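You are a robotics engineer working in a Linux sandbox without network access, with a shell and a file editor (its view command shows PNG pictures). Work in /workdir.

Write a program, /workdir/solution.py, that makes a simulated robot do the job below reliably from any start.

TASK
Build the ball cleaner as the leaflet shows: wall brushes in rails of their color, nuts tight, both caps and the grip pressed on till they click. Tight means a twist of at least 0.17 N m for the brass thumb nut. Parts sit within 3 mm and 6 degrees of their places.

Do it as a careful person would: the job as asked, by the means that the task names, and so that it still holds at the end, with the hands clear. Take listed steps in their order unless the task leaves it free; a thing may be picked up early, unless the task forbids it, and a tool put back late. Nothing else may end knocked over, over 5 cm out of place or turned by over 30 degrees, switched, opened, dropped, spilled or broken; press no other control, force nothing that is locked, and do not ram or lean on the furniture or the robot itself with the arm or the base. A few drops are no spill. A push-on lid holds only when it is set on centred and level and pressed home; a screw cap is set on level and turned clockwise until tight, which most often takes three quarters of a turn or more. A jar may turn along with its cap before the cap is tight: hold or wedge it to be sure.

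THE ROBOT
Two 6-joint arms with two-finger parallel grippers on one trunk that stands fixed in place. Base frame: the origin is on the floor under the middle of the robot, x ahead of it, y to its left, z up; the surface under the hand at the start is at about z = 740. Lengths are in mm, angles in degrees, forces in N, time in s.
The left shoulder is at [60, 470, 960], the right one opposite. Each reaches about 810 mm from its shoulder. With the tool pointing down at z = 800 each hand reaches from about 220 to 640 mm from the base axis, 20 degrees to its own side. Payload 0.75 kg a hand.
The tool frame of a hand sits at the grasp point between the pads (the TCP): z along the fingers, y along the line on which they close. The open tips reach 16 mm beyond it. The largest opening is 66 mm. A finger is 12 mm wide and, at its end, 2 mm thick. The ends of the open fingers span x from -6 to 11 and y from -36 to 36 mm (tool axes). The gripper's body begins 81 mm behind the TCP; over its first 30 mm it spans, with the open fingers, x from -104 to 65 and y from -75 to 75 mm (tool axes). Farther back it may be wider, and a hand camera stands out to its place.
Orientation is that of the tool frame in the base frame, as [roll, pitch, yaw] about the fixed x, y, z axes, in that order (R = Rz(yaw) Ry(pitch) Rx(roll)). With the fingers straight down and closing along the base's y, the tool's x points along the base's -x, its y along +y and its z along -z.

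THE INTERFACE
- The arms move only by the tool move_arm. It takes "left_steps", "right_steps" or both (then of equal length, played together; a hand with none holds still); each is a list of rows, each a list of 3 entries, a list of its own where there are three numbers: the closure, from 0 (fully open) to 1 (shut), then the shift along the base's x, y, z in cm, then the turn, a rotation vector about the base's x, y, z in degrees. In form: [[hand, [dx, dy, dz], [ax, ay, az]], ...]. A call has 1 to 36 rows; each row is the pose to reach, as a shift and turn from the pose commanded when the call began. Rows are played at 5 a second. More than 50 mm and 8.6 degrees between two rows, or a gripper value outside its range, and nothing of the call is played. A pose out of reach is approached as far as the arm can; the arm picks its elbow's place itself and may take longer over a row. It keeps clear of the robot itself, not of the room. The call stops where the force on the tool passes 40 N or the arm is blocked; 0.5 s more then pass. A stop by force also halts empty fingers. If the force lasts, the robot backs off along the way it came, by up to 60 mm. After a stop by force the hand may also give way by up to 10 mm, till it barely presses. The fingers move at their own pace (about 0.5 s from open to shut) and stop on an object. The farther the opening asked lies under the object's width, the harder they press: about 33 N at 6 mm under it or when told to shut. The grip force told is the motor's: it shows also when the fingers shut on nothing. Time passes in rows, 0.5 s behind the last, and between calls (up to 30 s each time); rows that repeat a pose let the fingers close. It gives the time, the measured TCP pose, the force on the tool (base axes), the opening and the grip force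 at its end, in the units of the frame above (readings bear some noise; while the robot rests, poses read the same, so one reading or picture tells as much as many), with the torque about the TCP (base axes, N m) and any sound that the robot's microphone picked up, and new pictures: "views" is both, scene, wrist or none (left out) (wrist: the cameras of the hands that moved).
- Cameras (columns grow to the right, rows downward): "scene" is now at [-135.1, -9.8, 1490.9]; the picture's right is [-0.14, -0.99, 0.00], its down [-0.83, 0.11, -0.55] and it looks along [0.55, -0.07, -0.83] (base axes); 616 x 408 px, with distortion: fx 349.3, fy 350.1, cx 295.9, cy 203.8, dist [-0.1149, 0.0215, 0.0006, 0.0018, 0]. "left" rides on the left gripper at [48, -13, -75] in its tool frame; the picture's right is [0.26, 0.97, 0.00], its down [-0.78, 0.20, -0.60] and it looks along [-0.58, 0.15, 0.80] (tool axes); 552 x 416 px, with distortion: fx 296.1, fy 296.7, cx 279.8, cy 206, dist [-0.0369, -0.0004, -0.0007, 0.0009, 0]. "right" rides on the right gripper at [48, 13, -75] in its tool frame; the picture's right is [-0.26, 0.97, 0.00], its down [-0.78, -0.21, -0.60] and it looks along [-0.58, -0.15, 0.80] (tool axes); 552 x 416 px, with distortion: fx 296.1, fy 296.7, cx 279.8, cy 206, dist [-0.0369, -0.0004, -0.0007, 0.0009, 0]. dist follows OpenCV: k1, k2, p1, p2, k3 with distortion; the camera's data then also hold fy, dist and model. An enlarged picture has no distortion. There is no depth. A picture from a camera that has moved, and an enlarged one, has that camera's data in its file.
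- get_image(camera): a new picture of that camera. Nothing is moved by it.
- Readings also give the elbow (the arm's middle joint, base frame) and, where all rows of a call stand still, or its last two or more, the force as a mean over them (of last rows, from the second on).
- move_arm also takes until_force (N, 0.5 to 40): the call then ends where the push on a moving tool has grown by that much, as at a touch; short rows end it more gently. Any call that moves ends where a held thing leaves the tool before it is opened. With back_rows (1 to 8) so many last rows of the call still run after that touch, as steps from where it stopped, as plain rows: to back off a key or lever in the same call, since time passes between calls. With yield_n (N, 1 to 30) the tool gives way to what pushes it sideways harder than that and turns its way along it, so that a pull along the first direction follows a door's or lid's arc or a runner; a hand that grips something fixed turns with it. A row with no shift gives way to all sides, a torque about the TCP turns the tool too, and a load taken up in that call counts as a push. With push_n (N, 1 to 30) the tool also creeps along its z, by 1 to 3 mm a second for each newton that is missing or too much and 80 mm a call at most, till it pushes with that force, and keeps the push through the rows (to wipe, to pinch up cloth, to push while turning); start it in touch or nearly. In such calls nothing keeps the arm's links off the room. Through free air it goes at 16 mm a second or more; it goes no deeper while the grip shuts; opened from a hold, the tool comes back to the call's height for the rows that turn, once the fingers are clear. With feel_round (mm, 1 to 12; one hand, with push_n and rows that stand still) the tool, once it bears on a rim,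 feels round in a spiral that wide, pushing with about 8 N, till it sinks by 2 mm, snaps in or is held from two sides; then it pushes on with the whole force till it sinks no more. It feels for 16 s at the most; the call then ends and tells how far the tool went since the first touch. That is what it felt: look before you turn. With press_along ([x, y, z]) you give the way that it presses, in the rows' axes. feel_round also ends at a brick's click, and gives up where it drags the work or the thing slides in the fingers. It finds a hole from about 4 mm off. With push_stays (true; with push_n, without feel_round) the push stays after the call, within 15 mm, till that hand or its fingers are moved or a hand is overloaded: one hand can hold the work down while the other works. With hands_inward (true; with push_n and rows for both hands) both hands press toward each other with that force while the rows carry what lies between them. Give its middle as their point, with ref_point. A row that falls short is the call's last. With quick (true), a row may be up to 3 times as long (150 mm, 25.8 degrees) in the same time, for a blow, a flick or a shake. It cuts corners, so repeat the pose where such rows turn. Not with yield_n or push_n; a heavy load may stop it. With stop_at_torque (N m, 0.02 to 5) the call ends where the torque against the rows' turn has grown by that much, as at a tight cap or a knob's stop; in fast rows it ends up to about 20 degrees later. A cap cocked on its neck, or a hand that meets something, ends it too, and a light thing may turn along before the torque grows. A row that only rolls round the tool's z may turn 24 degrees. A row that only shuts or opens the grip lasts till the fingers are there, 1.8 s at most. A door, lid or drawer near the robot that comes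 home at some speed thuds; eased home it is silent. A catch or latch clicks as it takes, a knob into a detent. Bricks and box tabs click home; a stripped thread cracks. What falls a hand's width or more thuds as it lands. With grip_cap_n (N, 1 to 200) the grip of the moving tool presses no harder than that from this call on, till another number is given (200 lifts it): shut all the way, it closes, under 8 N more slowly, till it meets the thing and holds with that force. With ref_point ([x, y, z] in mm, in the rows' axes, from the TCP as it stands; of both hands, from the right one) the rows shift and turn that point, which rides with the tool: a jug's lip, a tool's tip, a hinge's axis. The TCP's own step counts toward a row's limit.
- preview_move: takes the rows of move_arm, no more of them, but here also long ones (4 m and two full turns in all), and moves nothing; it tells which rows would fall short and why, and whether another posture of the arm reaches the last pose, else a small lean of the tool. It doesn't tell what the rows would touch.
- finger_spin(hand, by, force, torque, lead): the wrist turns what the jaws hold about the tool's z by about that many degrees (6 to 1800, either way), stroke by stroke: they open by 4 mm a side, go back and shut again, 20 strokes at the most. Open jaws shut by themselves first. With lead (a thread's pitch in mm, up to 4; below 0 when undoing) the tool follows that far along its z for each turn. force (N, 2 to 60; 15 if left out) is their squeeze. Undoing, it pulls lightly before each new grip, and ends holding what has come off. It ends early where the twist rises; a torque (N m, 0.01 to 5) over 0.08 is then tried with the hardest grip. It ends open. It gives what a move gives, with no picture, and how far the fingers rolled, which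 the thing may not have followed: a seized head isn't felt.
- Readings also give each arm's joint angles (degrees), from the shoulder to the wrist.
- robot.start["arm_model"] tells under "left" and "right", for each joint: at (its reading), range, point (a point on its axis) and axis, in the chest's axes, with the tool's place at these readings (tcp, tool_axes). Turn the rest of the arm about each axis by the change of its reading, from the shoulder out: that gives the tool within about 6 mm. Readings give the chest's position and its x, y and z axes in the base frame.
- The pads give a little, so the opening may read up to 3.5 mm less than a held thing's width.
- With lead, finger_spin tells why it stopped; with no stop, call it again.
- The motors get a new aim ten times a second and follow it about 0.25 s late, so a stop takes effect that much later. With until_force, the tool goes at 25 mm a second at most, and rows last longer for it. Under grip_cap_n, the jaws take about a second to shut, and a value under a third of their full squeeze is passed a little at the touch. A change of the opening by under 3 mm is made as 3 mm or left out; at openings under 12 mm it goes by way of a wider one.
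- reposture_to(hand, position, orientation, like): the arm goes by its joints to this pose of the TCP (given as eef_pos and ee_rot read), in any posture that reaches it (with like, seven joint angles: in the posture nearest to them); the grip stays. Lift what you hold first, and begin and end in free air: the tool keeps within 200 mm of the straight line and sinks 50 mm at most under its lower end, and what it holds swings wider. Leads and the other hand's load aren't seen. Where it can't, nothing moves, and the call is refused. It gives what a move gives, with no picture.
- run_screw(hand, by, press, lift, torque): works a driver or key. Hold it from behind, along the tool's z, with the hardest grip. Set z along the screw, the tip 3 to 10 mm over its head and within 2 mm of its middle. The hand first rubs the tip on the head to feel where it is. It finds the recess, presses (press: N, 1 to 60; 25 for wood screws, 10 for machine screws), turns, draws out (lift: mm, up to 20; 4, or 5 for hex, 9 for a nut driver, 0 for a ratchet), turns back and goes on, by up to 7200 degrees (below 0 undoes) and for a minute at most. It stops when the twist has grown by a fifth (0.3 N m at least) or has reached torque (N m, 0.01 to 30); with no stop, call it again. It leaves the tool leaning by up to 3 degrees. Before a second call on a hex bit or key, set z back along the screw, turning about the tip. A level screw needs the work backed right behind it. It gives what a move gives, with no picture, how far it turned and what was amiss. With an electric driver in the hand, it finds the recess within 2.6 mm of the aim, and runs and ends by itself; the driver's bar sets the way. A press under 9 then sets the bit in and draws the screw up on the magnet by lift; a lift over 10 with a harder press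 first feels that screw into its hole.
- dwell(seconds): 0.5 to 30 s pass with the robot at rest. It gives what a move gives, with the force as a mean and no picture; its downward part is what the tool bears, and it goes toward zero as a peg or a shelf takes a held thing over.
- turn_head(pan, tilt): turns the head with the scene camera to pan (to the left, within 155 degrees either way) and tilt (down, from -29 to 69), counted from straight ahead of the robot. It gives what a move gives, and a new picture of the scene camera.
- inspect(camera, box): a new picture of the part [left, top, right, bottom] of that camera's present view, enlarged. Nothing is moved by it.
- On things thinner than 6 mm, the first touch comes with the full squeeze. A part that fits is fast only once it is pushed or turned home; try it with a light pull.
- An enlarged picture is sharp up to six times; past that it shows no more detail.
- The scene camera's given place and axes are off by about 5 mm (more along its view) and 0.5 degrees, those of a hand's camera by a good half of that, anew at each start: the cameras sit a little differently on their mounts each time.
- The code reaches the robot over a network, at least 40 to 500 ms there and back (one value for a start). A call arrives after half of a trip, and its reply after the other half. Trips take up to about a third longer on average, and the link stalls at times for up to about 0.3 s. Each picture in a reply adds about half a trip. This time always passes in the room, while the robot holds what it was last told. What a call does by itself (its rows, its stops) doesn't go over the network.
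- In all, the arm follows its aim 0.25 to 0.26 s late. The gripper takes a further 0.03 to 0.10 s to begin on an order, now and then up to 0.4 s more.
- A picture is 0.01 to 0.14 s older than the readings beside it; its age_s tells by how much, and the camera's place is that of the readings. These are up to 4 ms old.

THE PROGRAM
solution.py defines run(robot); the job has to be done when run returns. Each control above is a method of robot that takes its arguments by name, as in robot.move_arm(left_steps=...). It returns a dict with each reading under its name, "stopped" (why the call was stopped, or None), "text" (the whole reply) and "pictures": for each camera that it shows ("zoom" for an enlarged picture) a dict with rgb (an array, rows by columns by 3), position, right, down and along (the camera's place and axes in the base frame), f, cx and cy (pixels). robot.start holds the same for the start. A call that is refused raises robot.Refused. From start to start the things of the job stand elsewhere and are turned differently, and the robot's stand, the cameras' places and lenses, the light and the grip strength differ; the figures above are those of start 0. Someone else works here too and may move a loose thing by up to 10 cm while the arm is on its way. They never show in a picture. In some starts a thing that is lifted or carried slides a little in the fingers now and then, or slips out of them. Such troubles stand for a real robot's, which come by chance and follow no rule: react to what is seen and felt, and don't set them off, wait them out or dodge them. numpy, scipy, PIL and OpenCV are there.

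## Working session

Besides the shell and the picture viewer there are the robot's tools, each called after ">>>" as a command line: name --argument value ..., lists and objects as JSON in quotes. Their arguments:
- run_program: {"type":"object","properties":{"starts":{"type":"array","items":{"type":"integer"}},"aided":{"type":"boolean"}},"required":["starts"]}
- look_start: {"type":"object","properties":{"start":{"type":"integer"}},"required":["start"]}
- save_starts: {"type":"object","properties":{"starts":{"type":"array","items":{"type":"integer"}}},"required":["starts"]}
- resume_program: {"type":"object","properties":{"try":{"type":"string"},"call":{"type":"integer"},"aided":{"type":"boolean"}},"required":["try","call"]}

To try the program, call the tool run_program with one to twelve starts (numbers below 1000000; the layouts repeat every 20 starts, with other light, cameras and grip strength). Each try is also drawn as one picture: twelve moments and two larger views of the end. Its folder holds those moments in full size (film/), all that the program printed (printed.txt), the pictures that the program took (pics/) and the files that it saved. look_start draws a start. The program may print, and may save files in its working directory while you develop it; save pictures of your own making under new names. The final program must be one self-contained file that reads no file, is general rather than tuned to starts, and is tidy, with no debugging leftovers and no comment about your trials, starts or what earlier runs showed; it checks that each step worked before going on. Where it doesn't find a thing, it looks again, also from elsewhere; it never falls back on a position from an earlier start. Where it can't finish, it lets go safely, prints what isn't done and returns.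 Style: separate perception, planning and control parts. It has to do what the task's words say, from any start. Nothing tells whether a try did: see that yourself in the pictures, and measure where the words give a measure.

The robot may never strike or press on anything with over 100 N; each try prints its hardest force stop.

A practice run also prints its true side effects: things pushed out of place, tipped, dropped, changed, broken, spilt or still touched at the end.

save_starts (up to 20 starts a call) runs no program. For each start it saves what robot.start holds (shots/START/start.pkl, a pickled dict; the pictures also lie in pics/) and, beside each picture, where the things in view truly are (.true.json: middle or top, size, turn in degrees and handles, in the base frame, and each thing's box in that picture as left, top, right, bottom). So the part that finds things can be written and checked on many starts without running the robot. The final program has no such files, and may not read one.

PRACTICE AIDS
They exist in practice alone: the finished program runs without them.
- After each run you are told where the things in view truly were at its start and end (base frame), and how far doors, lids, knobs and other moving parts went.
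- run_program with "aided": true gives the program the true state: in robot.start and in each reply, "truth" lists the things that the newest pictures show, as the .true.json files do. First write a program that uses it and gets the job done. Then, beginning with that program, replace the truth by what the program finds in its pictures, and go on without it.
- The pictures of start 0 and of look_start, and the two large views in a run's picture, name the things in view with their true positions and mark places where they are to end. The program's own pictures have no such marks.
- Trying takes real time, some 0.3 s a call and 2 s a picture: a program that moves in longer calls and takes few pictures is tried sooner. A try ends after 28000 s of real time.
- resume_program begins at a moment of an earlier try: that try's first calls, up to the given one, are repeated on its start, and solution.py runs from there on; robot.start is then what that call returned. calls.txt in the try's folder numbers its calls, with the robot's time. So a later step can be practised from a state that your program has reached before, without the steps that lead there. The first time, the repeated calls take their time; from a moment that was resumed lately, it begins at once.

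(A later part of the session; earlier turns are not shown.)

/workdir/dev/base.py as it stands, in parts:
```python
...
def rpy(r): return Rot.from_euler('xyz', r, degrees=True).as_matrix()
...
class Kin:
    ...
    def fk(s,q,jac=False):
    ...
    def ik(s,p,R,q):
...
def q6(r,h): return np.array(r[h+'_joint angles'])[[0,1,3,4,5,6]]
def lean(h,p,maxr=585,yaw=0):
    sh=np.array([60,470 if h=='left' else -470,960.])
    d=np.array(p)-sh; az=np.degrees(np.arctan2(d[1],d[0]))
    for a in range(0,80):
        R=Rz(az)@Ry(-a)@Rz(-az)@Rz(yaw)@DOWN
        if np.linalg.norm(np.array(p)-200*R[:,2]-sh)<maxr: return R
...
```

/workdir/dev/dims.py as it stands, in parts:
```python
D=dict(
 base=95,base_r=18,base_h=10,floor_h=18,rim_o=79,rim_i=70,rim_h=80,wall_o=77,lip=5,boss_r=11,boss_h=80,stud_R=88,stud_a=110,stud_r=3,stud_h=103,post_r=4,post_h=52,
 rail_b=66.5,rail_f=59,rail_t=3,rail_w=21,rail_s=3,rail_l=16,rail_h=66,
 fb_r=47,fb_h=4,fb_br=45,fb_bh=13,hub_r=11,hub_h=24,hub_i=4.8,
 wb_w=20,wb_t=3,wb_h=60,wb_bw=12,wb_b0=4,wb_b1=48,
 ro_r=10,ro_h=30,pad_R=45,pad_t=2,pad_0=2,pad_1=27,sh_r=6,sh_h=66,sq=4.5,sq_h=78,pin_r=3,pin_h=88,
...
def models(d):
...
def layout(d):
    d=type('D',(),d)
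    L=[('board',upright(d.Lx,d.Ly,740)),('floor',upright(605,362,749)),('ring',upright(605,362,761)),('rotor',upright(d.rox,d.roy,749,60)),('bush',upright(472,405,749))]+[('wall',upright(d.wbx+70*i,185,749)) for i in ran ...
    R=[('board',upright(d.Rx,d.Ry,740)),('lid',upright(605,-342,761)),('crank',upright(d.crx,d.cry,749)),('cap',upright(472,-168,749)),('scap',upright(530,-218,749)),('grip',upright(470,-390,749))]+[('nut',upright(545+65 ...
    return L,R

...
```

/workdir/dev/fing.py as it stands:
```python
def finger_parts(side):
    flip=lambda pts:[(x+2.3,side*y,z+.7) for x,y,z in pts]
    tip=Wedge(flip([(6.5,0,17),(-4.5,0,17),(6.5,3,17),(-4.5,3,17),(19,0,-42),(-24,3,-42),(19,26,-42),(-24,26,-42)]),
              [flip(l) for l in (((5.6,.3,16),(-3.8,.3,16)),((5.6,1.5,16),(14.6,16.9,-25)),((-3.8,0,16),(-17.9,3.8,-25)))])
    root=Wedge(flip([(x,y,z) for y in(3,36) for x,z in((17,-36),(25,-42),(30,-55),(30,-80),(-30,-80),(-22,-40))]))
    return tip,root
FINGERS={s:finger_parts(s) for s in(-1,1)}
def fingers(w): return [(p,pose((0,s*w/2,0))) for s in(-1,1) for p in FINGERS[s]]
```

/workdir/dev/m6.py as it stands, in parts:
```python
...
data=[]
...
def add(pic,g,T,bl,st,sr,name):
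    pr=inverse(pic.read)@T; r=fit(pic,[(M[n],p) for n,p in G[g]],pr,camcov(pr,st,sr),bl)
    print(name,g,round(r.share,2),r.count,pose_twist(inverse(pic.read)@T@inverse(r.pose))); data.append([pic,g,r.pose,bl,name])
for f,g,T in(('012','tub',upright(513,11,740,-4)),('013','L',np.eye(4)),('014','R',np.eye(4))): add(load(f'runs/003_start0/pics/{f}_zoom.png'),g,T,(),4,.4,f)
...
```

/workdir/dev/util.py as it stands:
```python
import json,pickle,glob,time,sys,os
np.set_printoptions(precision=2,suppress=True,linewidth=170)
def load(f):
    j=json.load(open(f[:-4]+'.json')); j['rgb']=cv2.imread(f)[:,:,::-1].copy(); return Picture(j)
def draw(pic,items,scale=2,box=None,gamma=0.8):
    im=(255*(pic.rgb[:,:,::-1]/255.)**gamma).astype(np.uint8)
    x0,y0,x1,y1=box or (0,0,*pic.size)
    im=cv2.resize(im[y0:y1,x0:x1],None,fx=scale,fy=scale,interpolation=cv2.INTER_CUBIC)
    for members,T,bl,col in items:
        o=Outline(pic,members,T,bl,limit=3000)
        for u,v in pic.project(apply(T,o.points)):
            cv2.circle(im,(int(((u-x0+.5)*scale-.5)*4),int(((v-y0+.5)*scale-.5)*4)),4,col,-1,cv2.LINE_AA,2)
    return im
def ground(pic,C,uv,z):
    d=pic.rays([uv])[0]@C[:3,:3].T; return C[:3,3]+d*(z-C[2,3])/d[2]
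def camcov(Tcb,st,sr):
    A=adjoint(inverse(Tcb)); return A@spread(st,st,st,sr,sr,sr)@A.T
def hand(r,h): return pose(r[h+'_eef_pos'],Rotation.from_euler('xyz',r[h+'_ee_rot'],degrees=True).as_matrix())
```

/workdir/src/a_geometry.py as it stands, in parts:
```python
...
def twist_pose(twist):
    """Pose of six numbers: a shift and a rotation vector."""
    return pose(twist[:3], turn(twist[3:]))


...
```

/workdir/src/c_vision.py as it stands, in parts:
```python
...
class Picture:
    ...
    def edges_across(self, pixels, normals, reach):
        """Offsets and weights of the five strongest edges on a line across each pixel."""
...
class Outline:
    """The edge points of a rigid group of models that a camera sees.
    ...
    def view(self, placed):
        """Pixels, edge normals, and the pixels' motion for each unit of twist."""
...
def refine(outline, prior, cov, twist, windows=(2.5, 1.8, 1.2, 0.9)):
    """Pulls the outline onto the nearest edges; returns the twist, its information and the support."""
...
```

View /tmp/a.png

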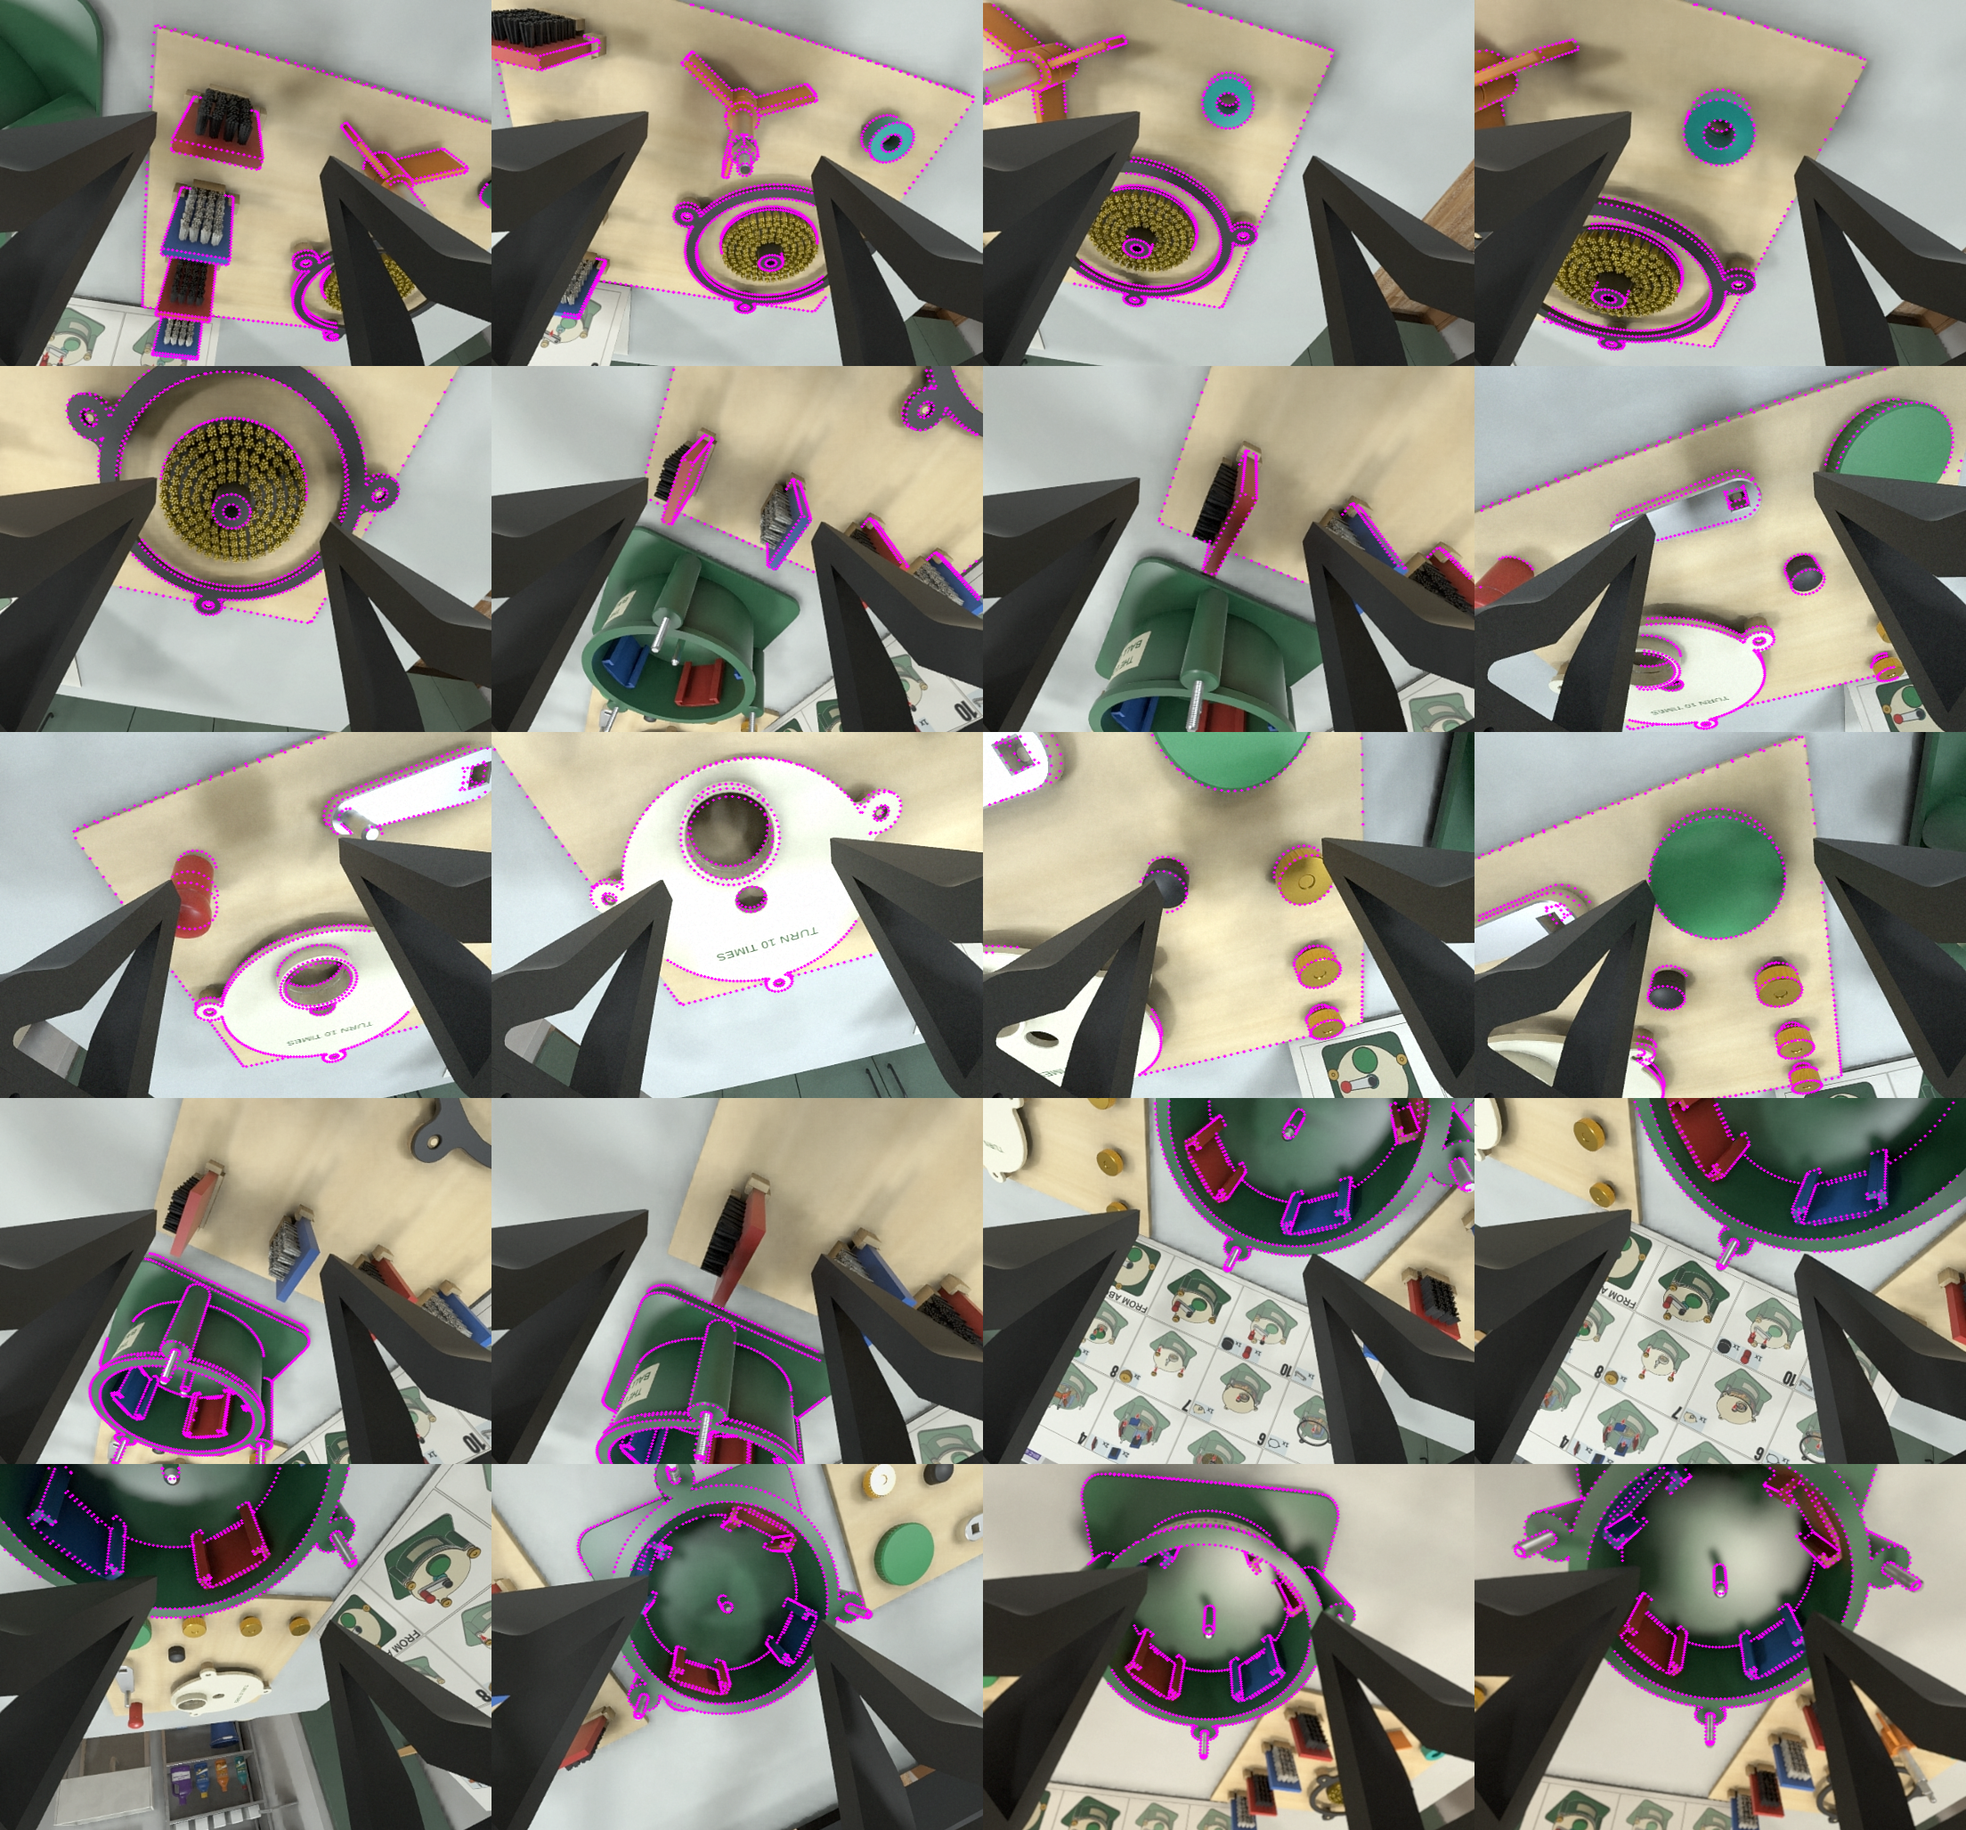

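```bash
cd /workdir; cat > dev/m7.py <<'EOF'
exec(open('dev/m6.py').read().replace('print(name,g','(name,g'))
def score(D,g,move=False):
    M=models(D); L,R=layout(D); G={'tub':[('tub',np.eye(4))],'L':L,'R':R}; tot=0
    for d in data:
        if d[1]!=g: continue
        pic,_,T,bl,name=d
        o=Outline(pic,[(M[n],p) for n,p in G[g]],T,bl,limit=4000)
        if move:
            tw,_,_=refine(o,T,camcov(T,3,1),np.zeros(6),(1.5,1,.8)); T=d[2]=T@twist_pose(tw)
        u,n,_=o.view(T); off,w=pic.edges_across(u,n,4)
        tot+=((w*np.exp(-.5*(off/.9)**2)).max(1)-.55).sum()*(2 if len(name)==3 else 1)
    return tot
keys={'tub':'base_r base_h floor_h rim_o rim_i rim_h wall_o lip boss_h stud_r post_r post_h rail_b rail_f rail_t rail_w rail_s rail_l rail_h',
'L':'Lx Ly bx by wbx rox roy fb_h hub_r hub_i wb_t ro_r ro_h pad_R pad_t pad_0 pad_1 sh_r sh_h sq sq_h pin_r ring_o ring_i ear_i bu_0 bu_i bu_n',
'R':'Rx Ry crx cry lid_r lid_h lid_i port_x port_o port_i nut_0 nut_n nut_h nut_r cap_h cap_r sc_h sc_r cr_r cr_r2 cr_L cr_h cr_sq cr_p cr_ph gr_r gr_R gr_0 gr_h'}
g=sys.argv[1]; D0=dict(D)
for steps in((-3,-2,-1,1,2,3),(-1,-.5,.5,1),(-.5,-.25,.25,.5)):
    for i,k in enumerate(keys[g].split()):
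        if i%6==0: best=score(D,g,True)
        v0=D[k]
        for s in steps:
            if abs(v0+s)<0.6 or abs(v0+s-D0[k])>max(1.5,.35*abs(D0[k])): continue
            try: sc=score({**D,k:v0+s},g)
            except Exception: continue
            if sc>best+1.5: best=sc; D[k]=v0+s
    print(g,round(best),{k:D[k] for k in keys[g].split()},flush=True)
json.dump({k:D[k] for k in keys[g].split()},open(f'dev/dims_{g}.json','w'))
EOF
export OMP_NUM_THREADS=1; (python3 dev/m7.py tub > /tmp/t.txt; python3 dev/m7.py R > /tmp/r.txt) & python3 dev/m7.py L > /tmp/l.txt; wait; tail -qn1 /tmp/t.txt /tmp/l.txt /tmp/r.txt
```

```text
tub 1573 {'base_r': 19, 'base_h': 10, 'floor_h': 18.5, 'rim_o': 79, 'rim_i': 69.75, 'rim_h': 80, 'wall_o': 73.75, 'lip': 5, 'boss_h': 80, 'stud_r': 2.75, 'post_r': 4, 'post_h': 53, 'rail_b': 66.25, 'rail_f': 59.5, 'rail_t': 3, 'rail_w': 20.5, 'rail_s': 4.25, 'rail_l': 16, 'rail_h': 66}
L 1490 {'Lx': 570, 'Ly': 299.75, 'bx': 140, 'by': 159.5, 'wbx': 465, 'rox': 478, 'roy': 300, 'fb_h': 2.5, 'hub_r': 11.5, 'hub_i': 4.3, 'wb_t': 3, 'ro_r': 10.25, 'ro_h': 31.5, 'pad_R': 43.5, 'pad_t': 1.75, 'pad_0': 1.5, 'pad_1': 28, 'sh_r': 6, 'sh_h': 69, 'sq': 4.0, 'sq_h': 80.5, 'pin_r': 3, 'ring_o': 78.75, 'ring_i': 69.75, 'ear_i': 4.2, 'bu_0': 6.75, 'bu_i': 6.35, 'bu_n': 9.0}
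R 819 {'Rx': 569, 'Ry': -280.0, 'crx': 468, 'cry': -246.5, 'lid_r': 79, 'lid_h': 5, 'lid_i': 10.25, 'port_x': -46, 'port_o': 22, 'port_i': 22.5, 'nut_0': 8, 'nut_n': 6, 'nut_h': 16.75, 'nut_r': 12.5, 'cap_h': 11.25, 'cap_r': 29, 'sc_h': 12.75, 'sc_r': 10.0, 'cr_r': 11.75, 'cr_r2': 8.75, 'cr_L': 62, 'cr_h': 7, 'cr_sq': 4, 'cr_p': 3.5, 'cr_ph': 31.5, 'gr_r': 10.5, 'gr_R': 11.75, 'gr_0': 29.0, 'gr_h': 36.75}
```

```bash
cd /workdir; cat > dev/dims.json <<'EOF'
{"base_r":19,"base_h":10,"floor_h":18.5,"rim_i":70,"wall_o":74,"post_h":53,"rail_b":66.25,"rail_f":59.25,"rail_w":20.5,"rail_s":4,"Ly":300,"by":160,"fb_h":2.5,"hub_r":11.5,"hub_i":4.4,"ro_h":31.5,"pad_R":44,"pad_t":1.75,"pad_0":1.5,"pad_1":28,"sh_h":69,"sq":4.25,"sq_h":80.5,"ring_i":70,"bu_0":7,"bu_i":6.4,"bu_n":9.5,
"Ry":-280,"crx":465,"cry":-245.5,"lid_i":10,"port_x":-46,"port_o":26,"port_i":22.5,"nut_0":7,"nut_n":6,"cr_sq":4.5,"cr_h":8,"gr_h":39,"gr_0":30,"gr_r":10.5,"gr_R":12}
EOF
cat > dev/m8.py <<'EOF'
exec(open('dev/m6.py').read().replace('print(name,g','(name,g'))
p,g,T,bl,_=data[2]
a=draw(p,[([(M[n],q) for n,q in G[g]],T,bl,(255,0,255))],4,(30,130,530,350),1.3)
p,g,T,bl,_=data[10]
b=draw(p,[([(M[n],q) for n,q in G[g]],T,bl,(255,0,255))],4,(52,30,552,270),1.3)
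cv2.imwrite('/tmp/a.png',np.vstack([a,b]))
EOF
python3 dev/m8.py
```

```text
(no output)
```

View /tmp/a.png

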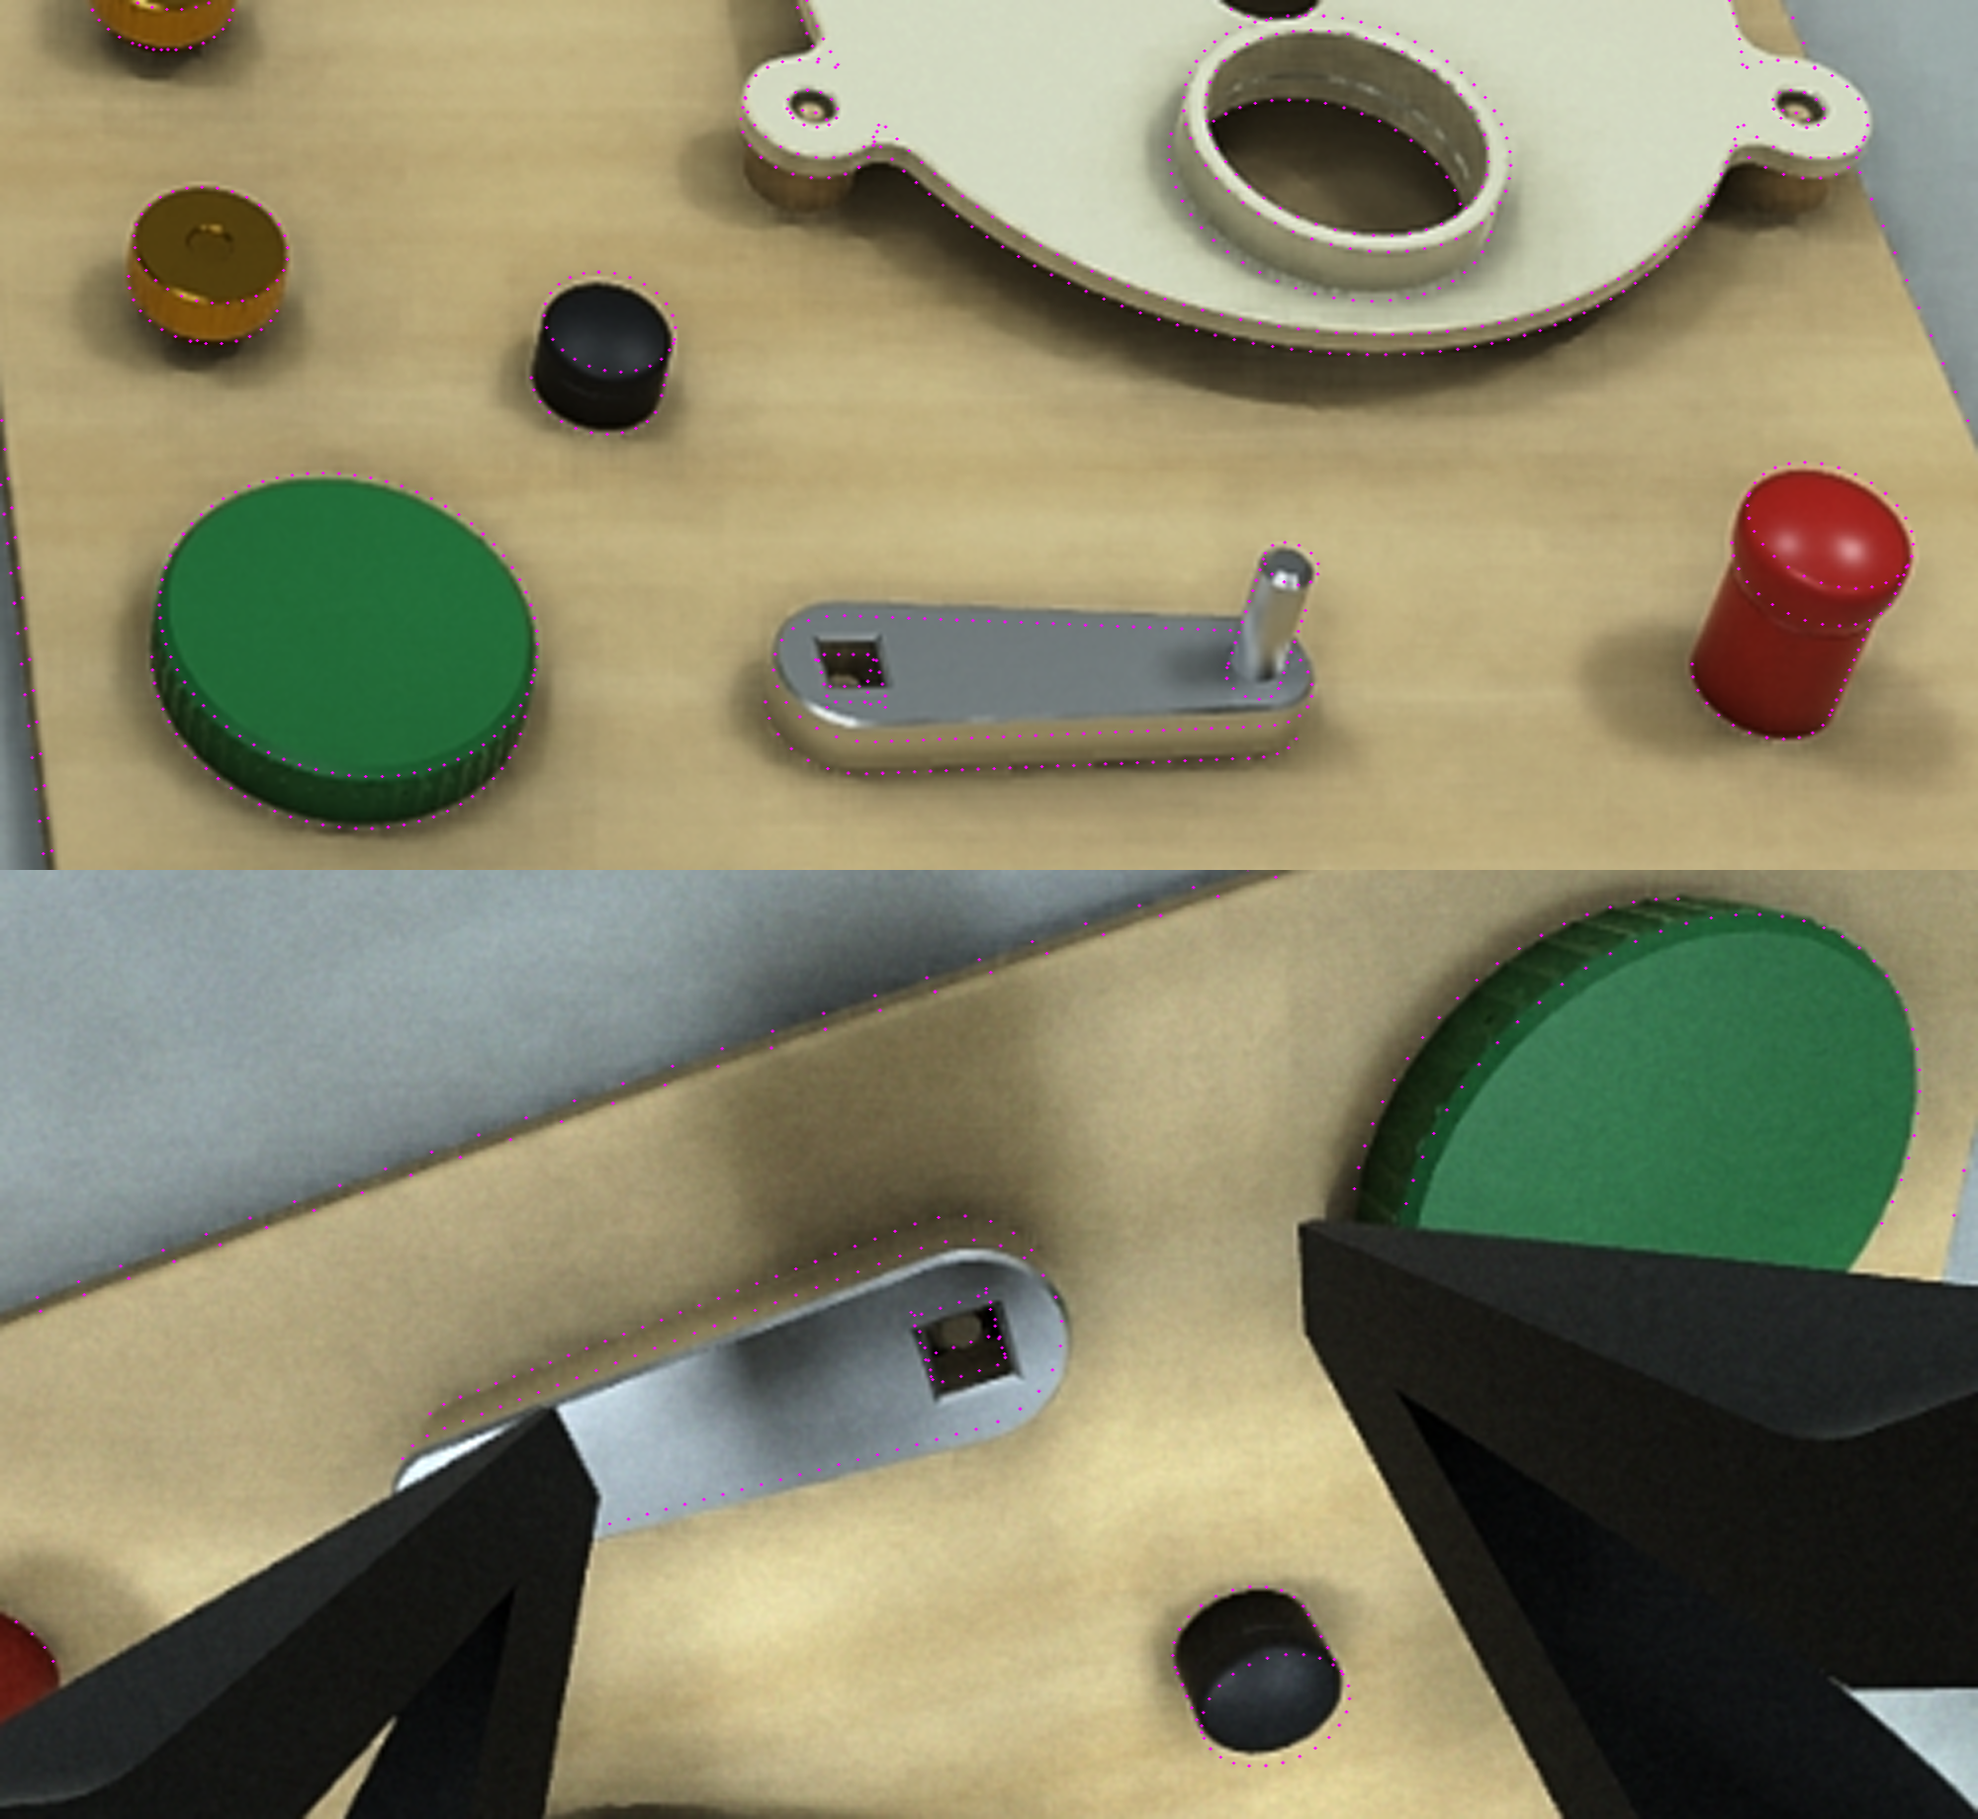

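```bash
cd /workdir; cat > dev/m9.py <<'EOF'
exec(open('dev/base.py').read())
np.set_printoptions(precision=2,suppress=True,linewidth=170)
st=pickle.load(open('shots/0/start.pkl','rb')); K=Kin(st['arm_model']['left'],np.array([0,0,960.]))
log=pickle.load(open('runs/005_start0/log.pkl','rb'))[1:]
pc=np.array([330,60,900.]); Rc=rpy(st['left_ee_rot']); seq=[np.zeros(3)]*4+[np.eye(3)[a]*d for a in range(3) for d in [1.5]*6+[-1.5]*8]
DQ=[];TAU=[]
for r,v in zip(log,seq):
    pc=pc+v; q,_=K.ik(np.array(r['left_eef_pos']),rpy(r['left_ee_rot']),q6(r,'left')); qc,_=K.ik(pc,Rc,q)
    p,R,J=K.fk(q,True); tau=np.degrees(J[:3]).T@np.array(r['left_force'])/1000+J[3:].T@np.array(r['left_torque'])
    DQ.append(q-qc); TAU.append(tau)
DQ=np.array(DQ);TAU=np.array(TAU); print(q-q6(r,'left'))
for i in range(6):
    a=np.polyfit(DQ[:,i],TAU[:,i],1); print(i,'K Nm/deg',a,'dq range',DQ[:,i].min().round(2),DQ[:,i].max().round(2),'tau',TAU[:,i].min().round(2),TAU[:,i].max().round(2),'res',np.std(TAU[:,i]-np.polyval(a,DQ[:,i])).round(2))
log=pickle.load(open('runs/006_start1/log.pkl','rb')); st=pickle.load(open('shots/1/start.pkl','rb')); K=Kin(st['arm_model']['left'],np.array([0,0,960.]))
for r,x in((log[4],393),(log[5],273)):
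    q,_=K.ik(np.array(r['left_eef_pos']),rpy(r['left_ee_rot']),q6(r,'left')); pc=[x,30,805]; qc,_=K.ik(np.array(pc),lean('left',pc),q)
    p,R,J=K.fk(q,True); tau=np.degrees(J[:3]).T@np.array(r['left_force'])/1000+J[3:].T@np.array(r['left_torque']); print(q-qc,tau,q-q6(r,'left'))
print(log[5]['text'][-700:])
EOF
python3 dev/m9.py
```

```text
[ 0.01  0.05 -0.09 -0.04  0.02  0.02]
0 K Nm/deg [ 0.55 -0.02] dq range -0.37 0.3 tau -0.53 0.5 res 0.22
1 K Nm/deg [-0.3   0.08] dq range -0.73 0.83 tau -1.52 1.56 res 0.66
2 K Nm/deg [ 4.75 -2.76] dq range 0.06 1.2 tau -2.86 2.57 res 0.67
3 K Nm/deg [-0.1  -0.04] dq range -0.23 -0.03 tau -0.28 0.25 res 0.12
4 K Nm/deg [-2.42 -0.43] dq range -0.55 -0.07 tau -1.96 1.74 res 1.17
5 K Nm/deg [ 0.23 -0.01] dq range -0.36 0.31 tau -0.13 0.08 res 0.03
[-3.69 -0.22  1.22 -1.22 -2.14 -0.55] [-3.68 -1.1  -2.74 -0.93 -1.88 -0.09] [-0.01  0.02 -0.05  0.01 -0.08 -0.04]
[-4.99 -0.26  0.57 -2.21 -1.48 -0.23] [-5.73 -2.43 -5.02 -2.21 -2.65 -0.11] [-0.03  0.02  0.05  0.03 -0.01 -0.04]
 2.2, -176.4]
left_force: [17.4, -5.6, 0.7]
left_torque: [0.08, -0.05, -0.11]
left_grip_width: 0.0
left_gripper_force: 25.9
left_joint angles: [59.2, 37.8, 0.0, 83.5, -2.2, 57.5, 63.9]
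left_elbow: [178.0, 271.9, 1160.2]
right_eef_pos: [349.1, -299.3, 980.3]
right_ee_rot: [-179.9, -0.1, 179.9]
right_force: [3.5, 0.9, 0.2]
right_torque: [0.02, 0.07, -0.02]
right_grip_width: 65.9
right_gripper_force: 0.0
right_joint angles: [30.6, -2.3, 0.0, 108.2, 0.0, 74.3, 30.6]
right_elbow: [101.1, -446.0, 1262.2]
left joints allow a turn about the tool's z of: [240.0, -110.0]
chest position: [0.4, 0.0, 960.0]
chest axes: [[1.0, 0.0, -0.0003], [0.0, 1.0, 0.0], [0.0003, 0.0, 1.0]]
head pan, tilt: [0.0, 48.0]
```

```bash
cd /workdir; cat >> dev/m9.py <<'EOF'
print('----')
log=pickle.load(open('runs/005_start0/log.pkl','rb'))[1:]
F=np.array([r['left_force']+r['left_torque'] for r in log]); A=np.c_[DQ[:,[0,1,2,4]],np.ones(len(DQ))]
B=np.linalg.lstsq(A,F,rcond=None)[0]; print(B, (F-A@B).std(0))
st=pickle.load(open('shots/0/start.pkl','rb')); K=Kin(st['arm_model']['left'],np.array([0,0,960.]))
p,R,J=K.fk(q6(log[5],'left'),True); J[:3]=np.degrees(J[:3])/1000
print(np.linalg.inv(J.T).T); print(np.linalg.pinv(J[:3].T).T)
EOF
python3 dev/m9.py | sed -n '/----/,$p'
```

```text
----
[[-1.85  0.02 -0.62 -0.03 -0.04  0.23]
 [ 3.1  -4.73 -1.95 -0.01  0.02 -0.  ]
 [-6.05  9.29 -3.12 -0.1  -0.07 -0.03]
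 [-1.21  4.01  0.38  0.26  0.09 -0.05]
 [ 3.7  -4.93  1.55  0.13  0.09 -0.01]] [0.82 1.23 0.6  0.04 0.03 0.03]
[[-1.69 -1.12 -0.    0.22 -0.34 -0.01]
 [ 1.93 -2.9  -1.03  0.58  0.39 -0.  ]
 [-3.31  4.98 -1.71 -0.99 -0.66  0.01]
 [-0.04 -0.02 -0.   -0.57  0.86  0.02]
 [ 1.39 -2.07  2.74  1.24  0.82 -0.01]
 [-1.67 -1.13  0.01  0.39 -0.58  0.99]]
[[-1.47 -0.98 -0.  ]
 [ 0.68 -1.03 -1.95]
 [-1.19  1.8  -0.15]
 [-0.58 -0.39  0.  ]
 [-1.27  1.92  0.79]
 [-0.    0.    0.  ]]
```

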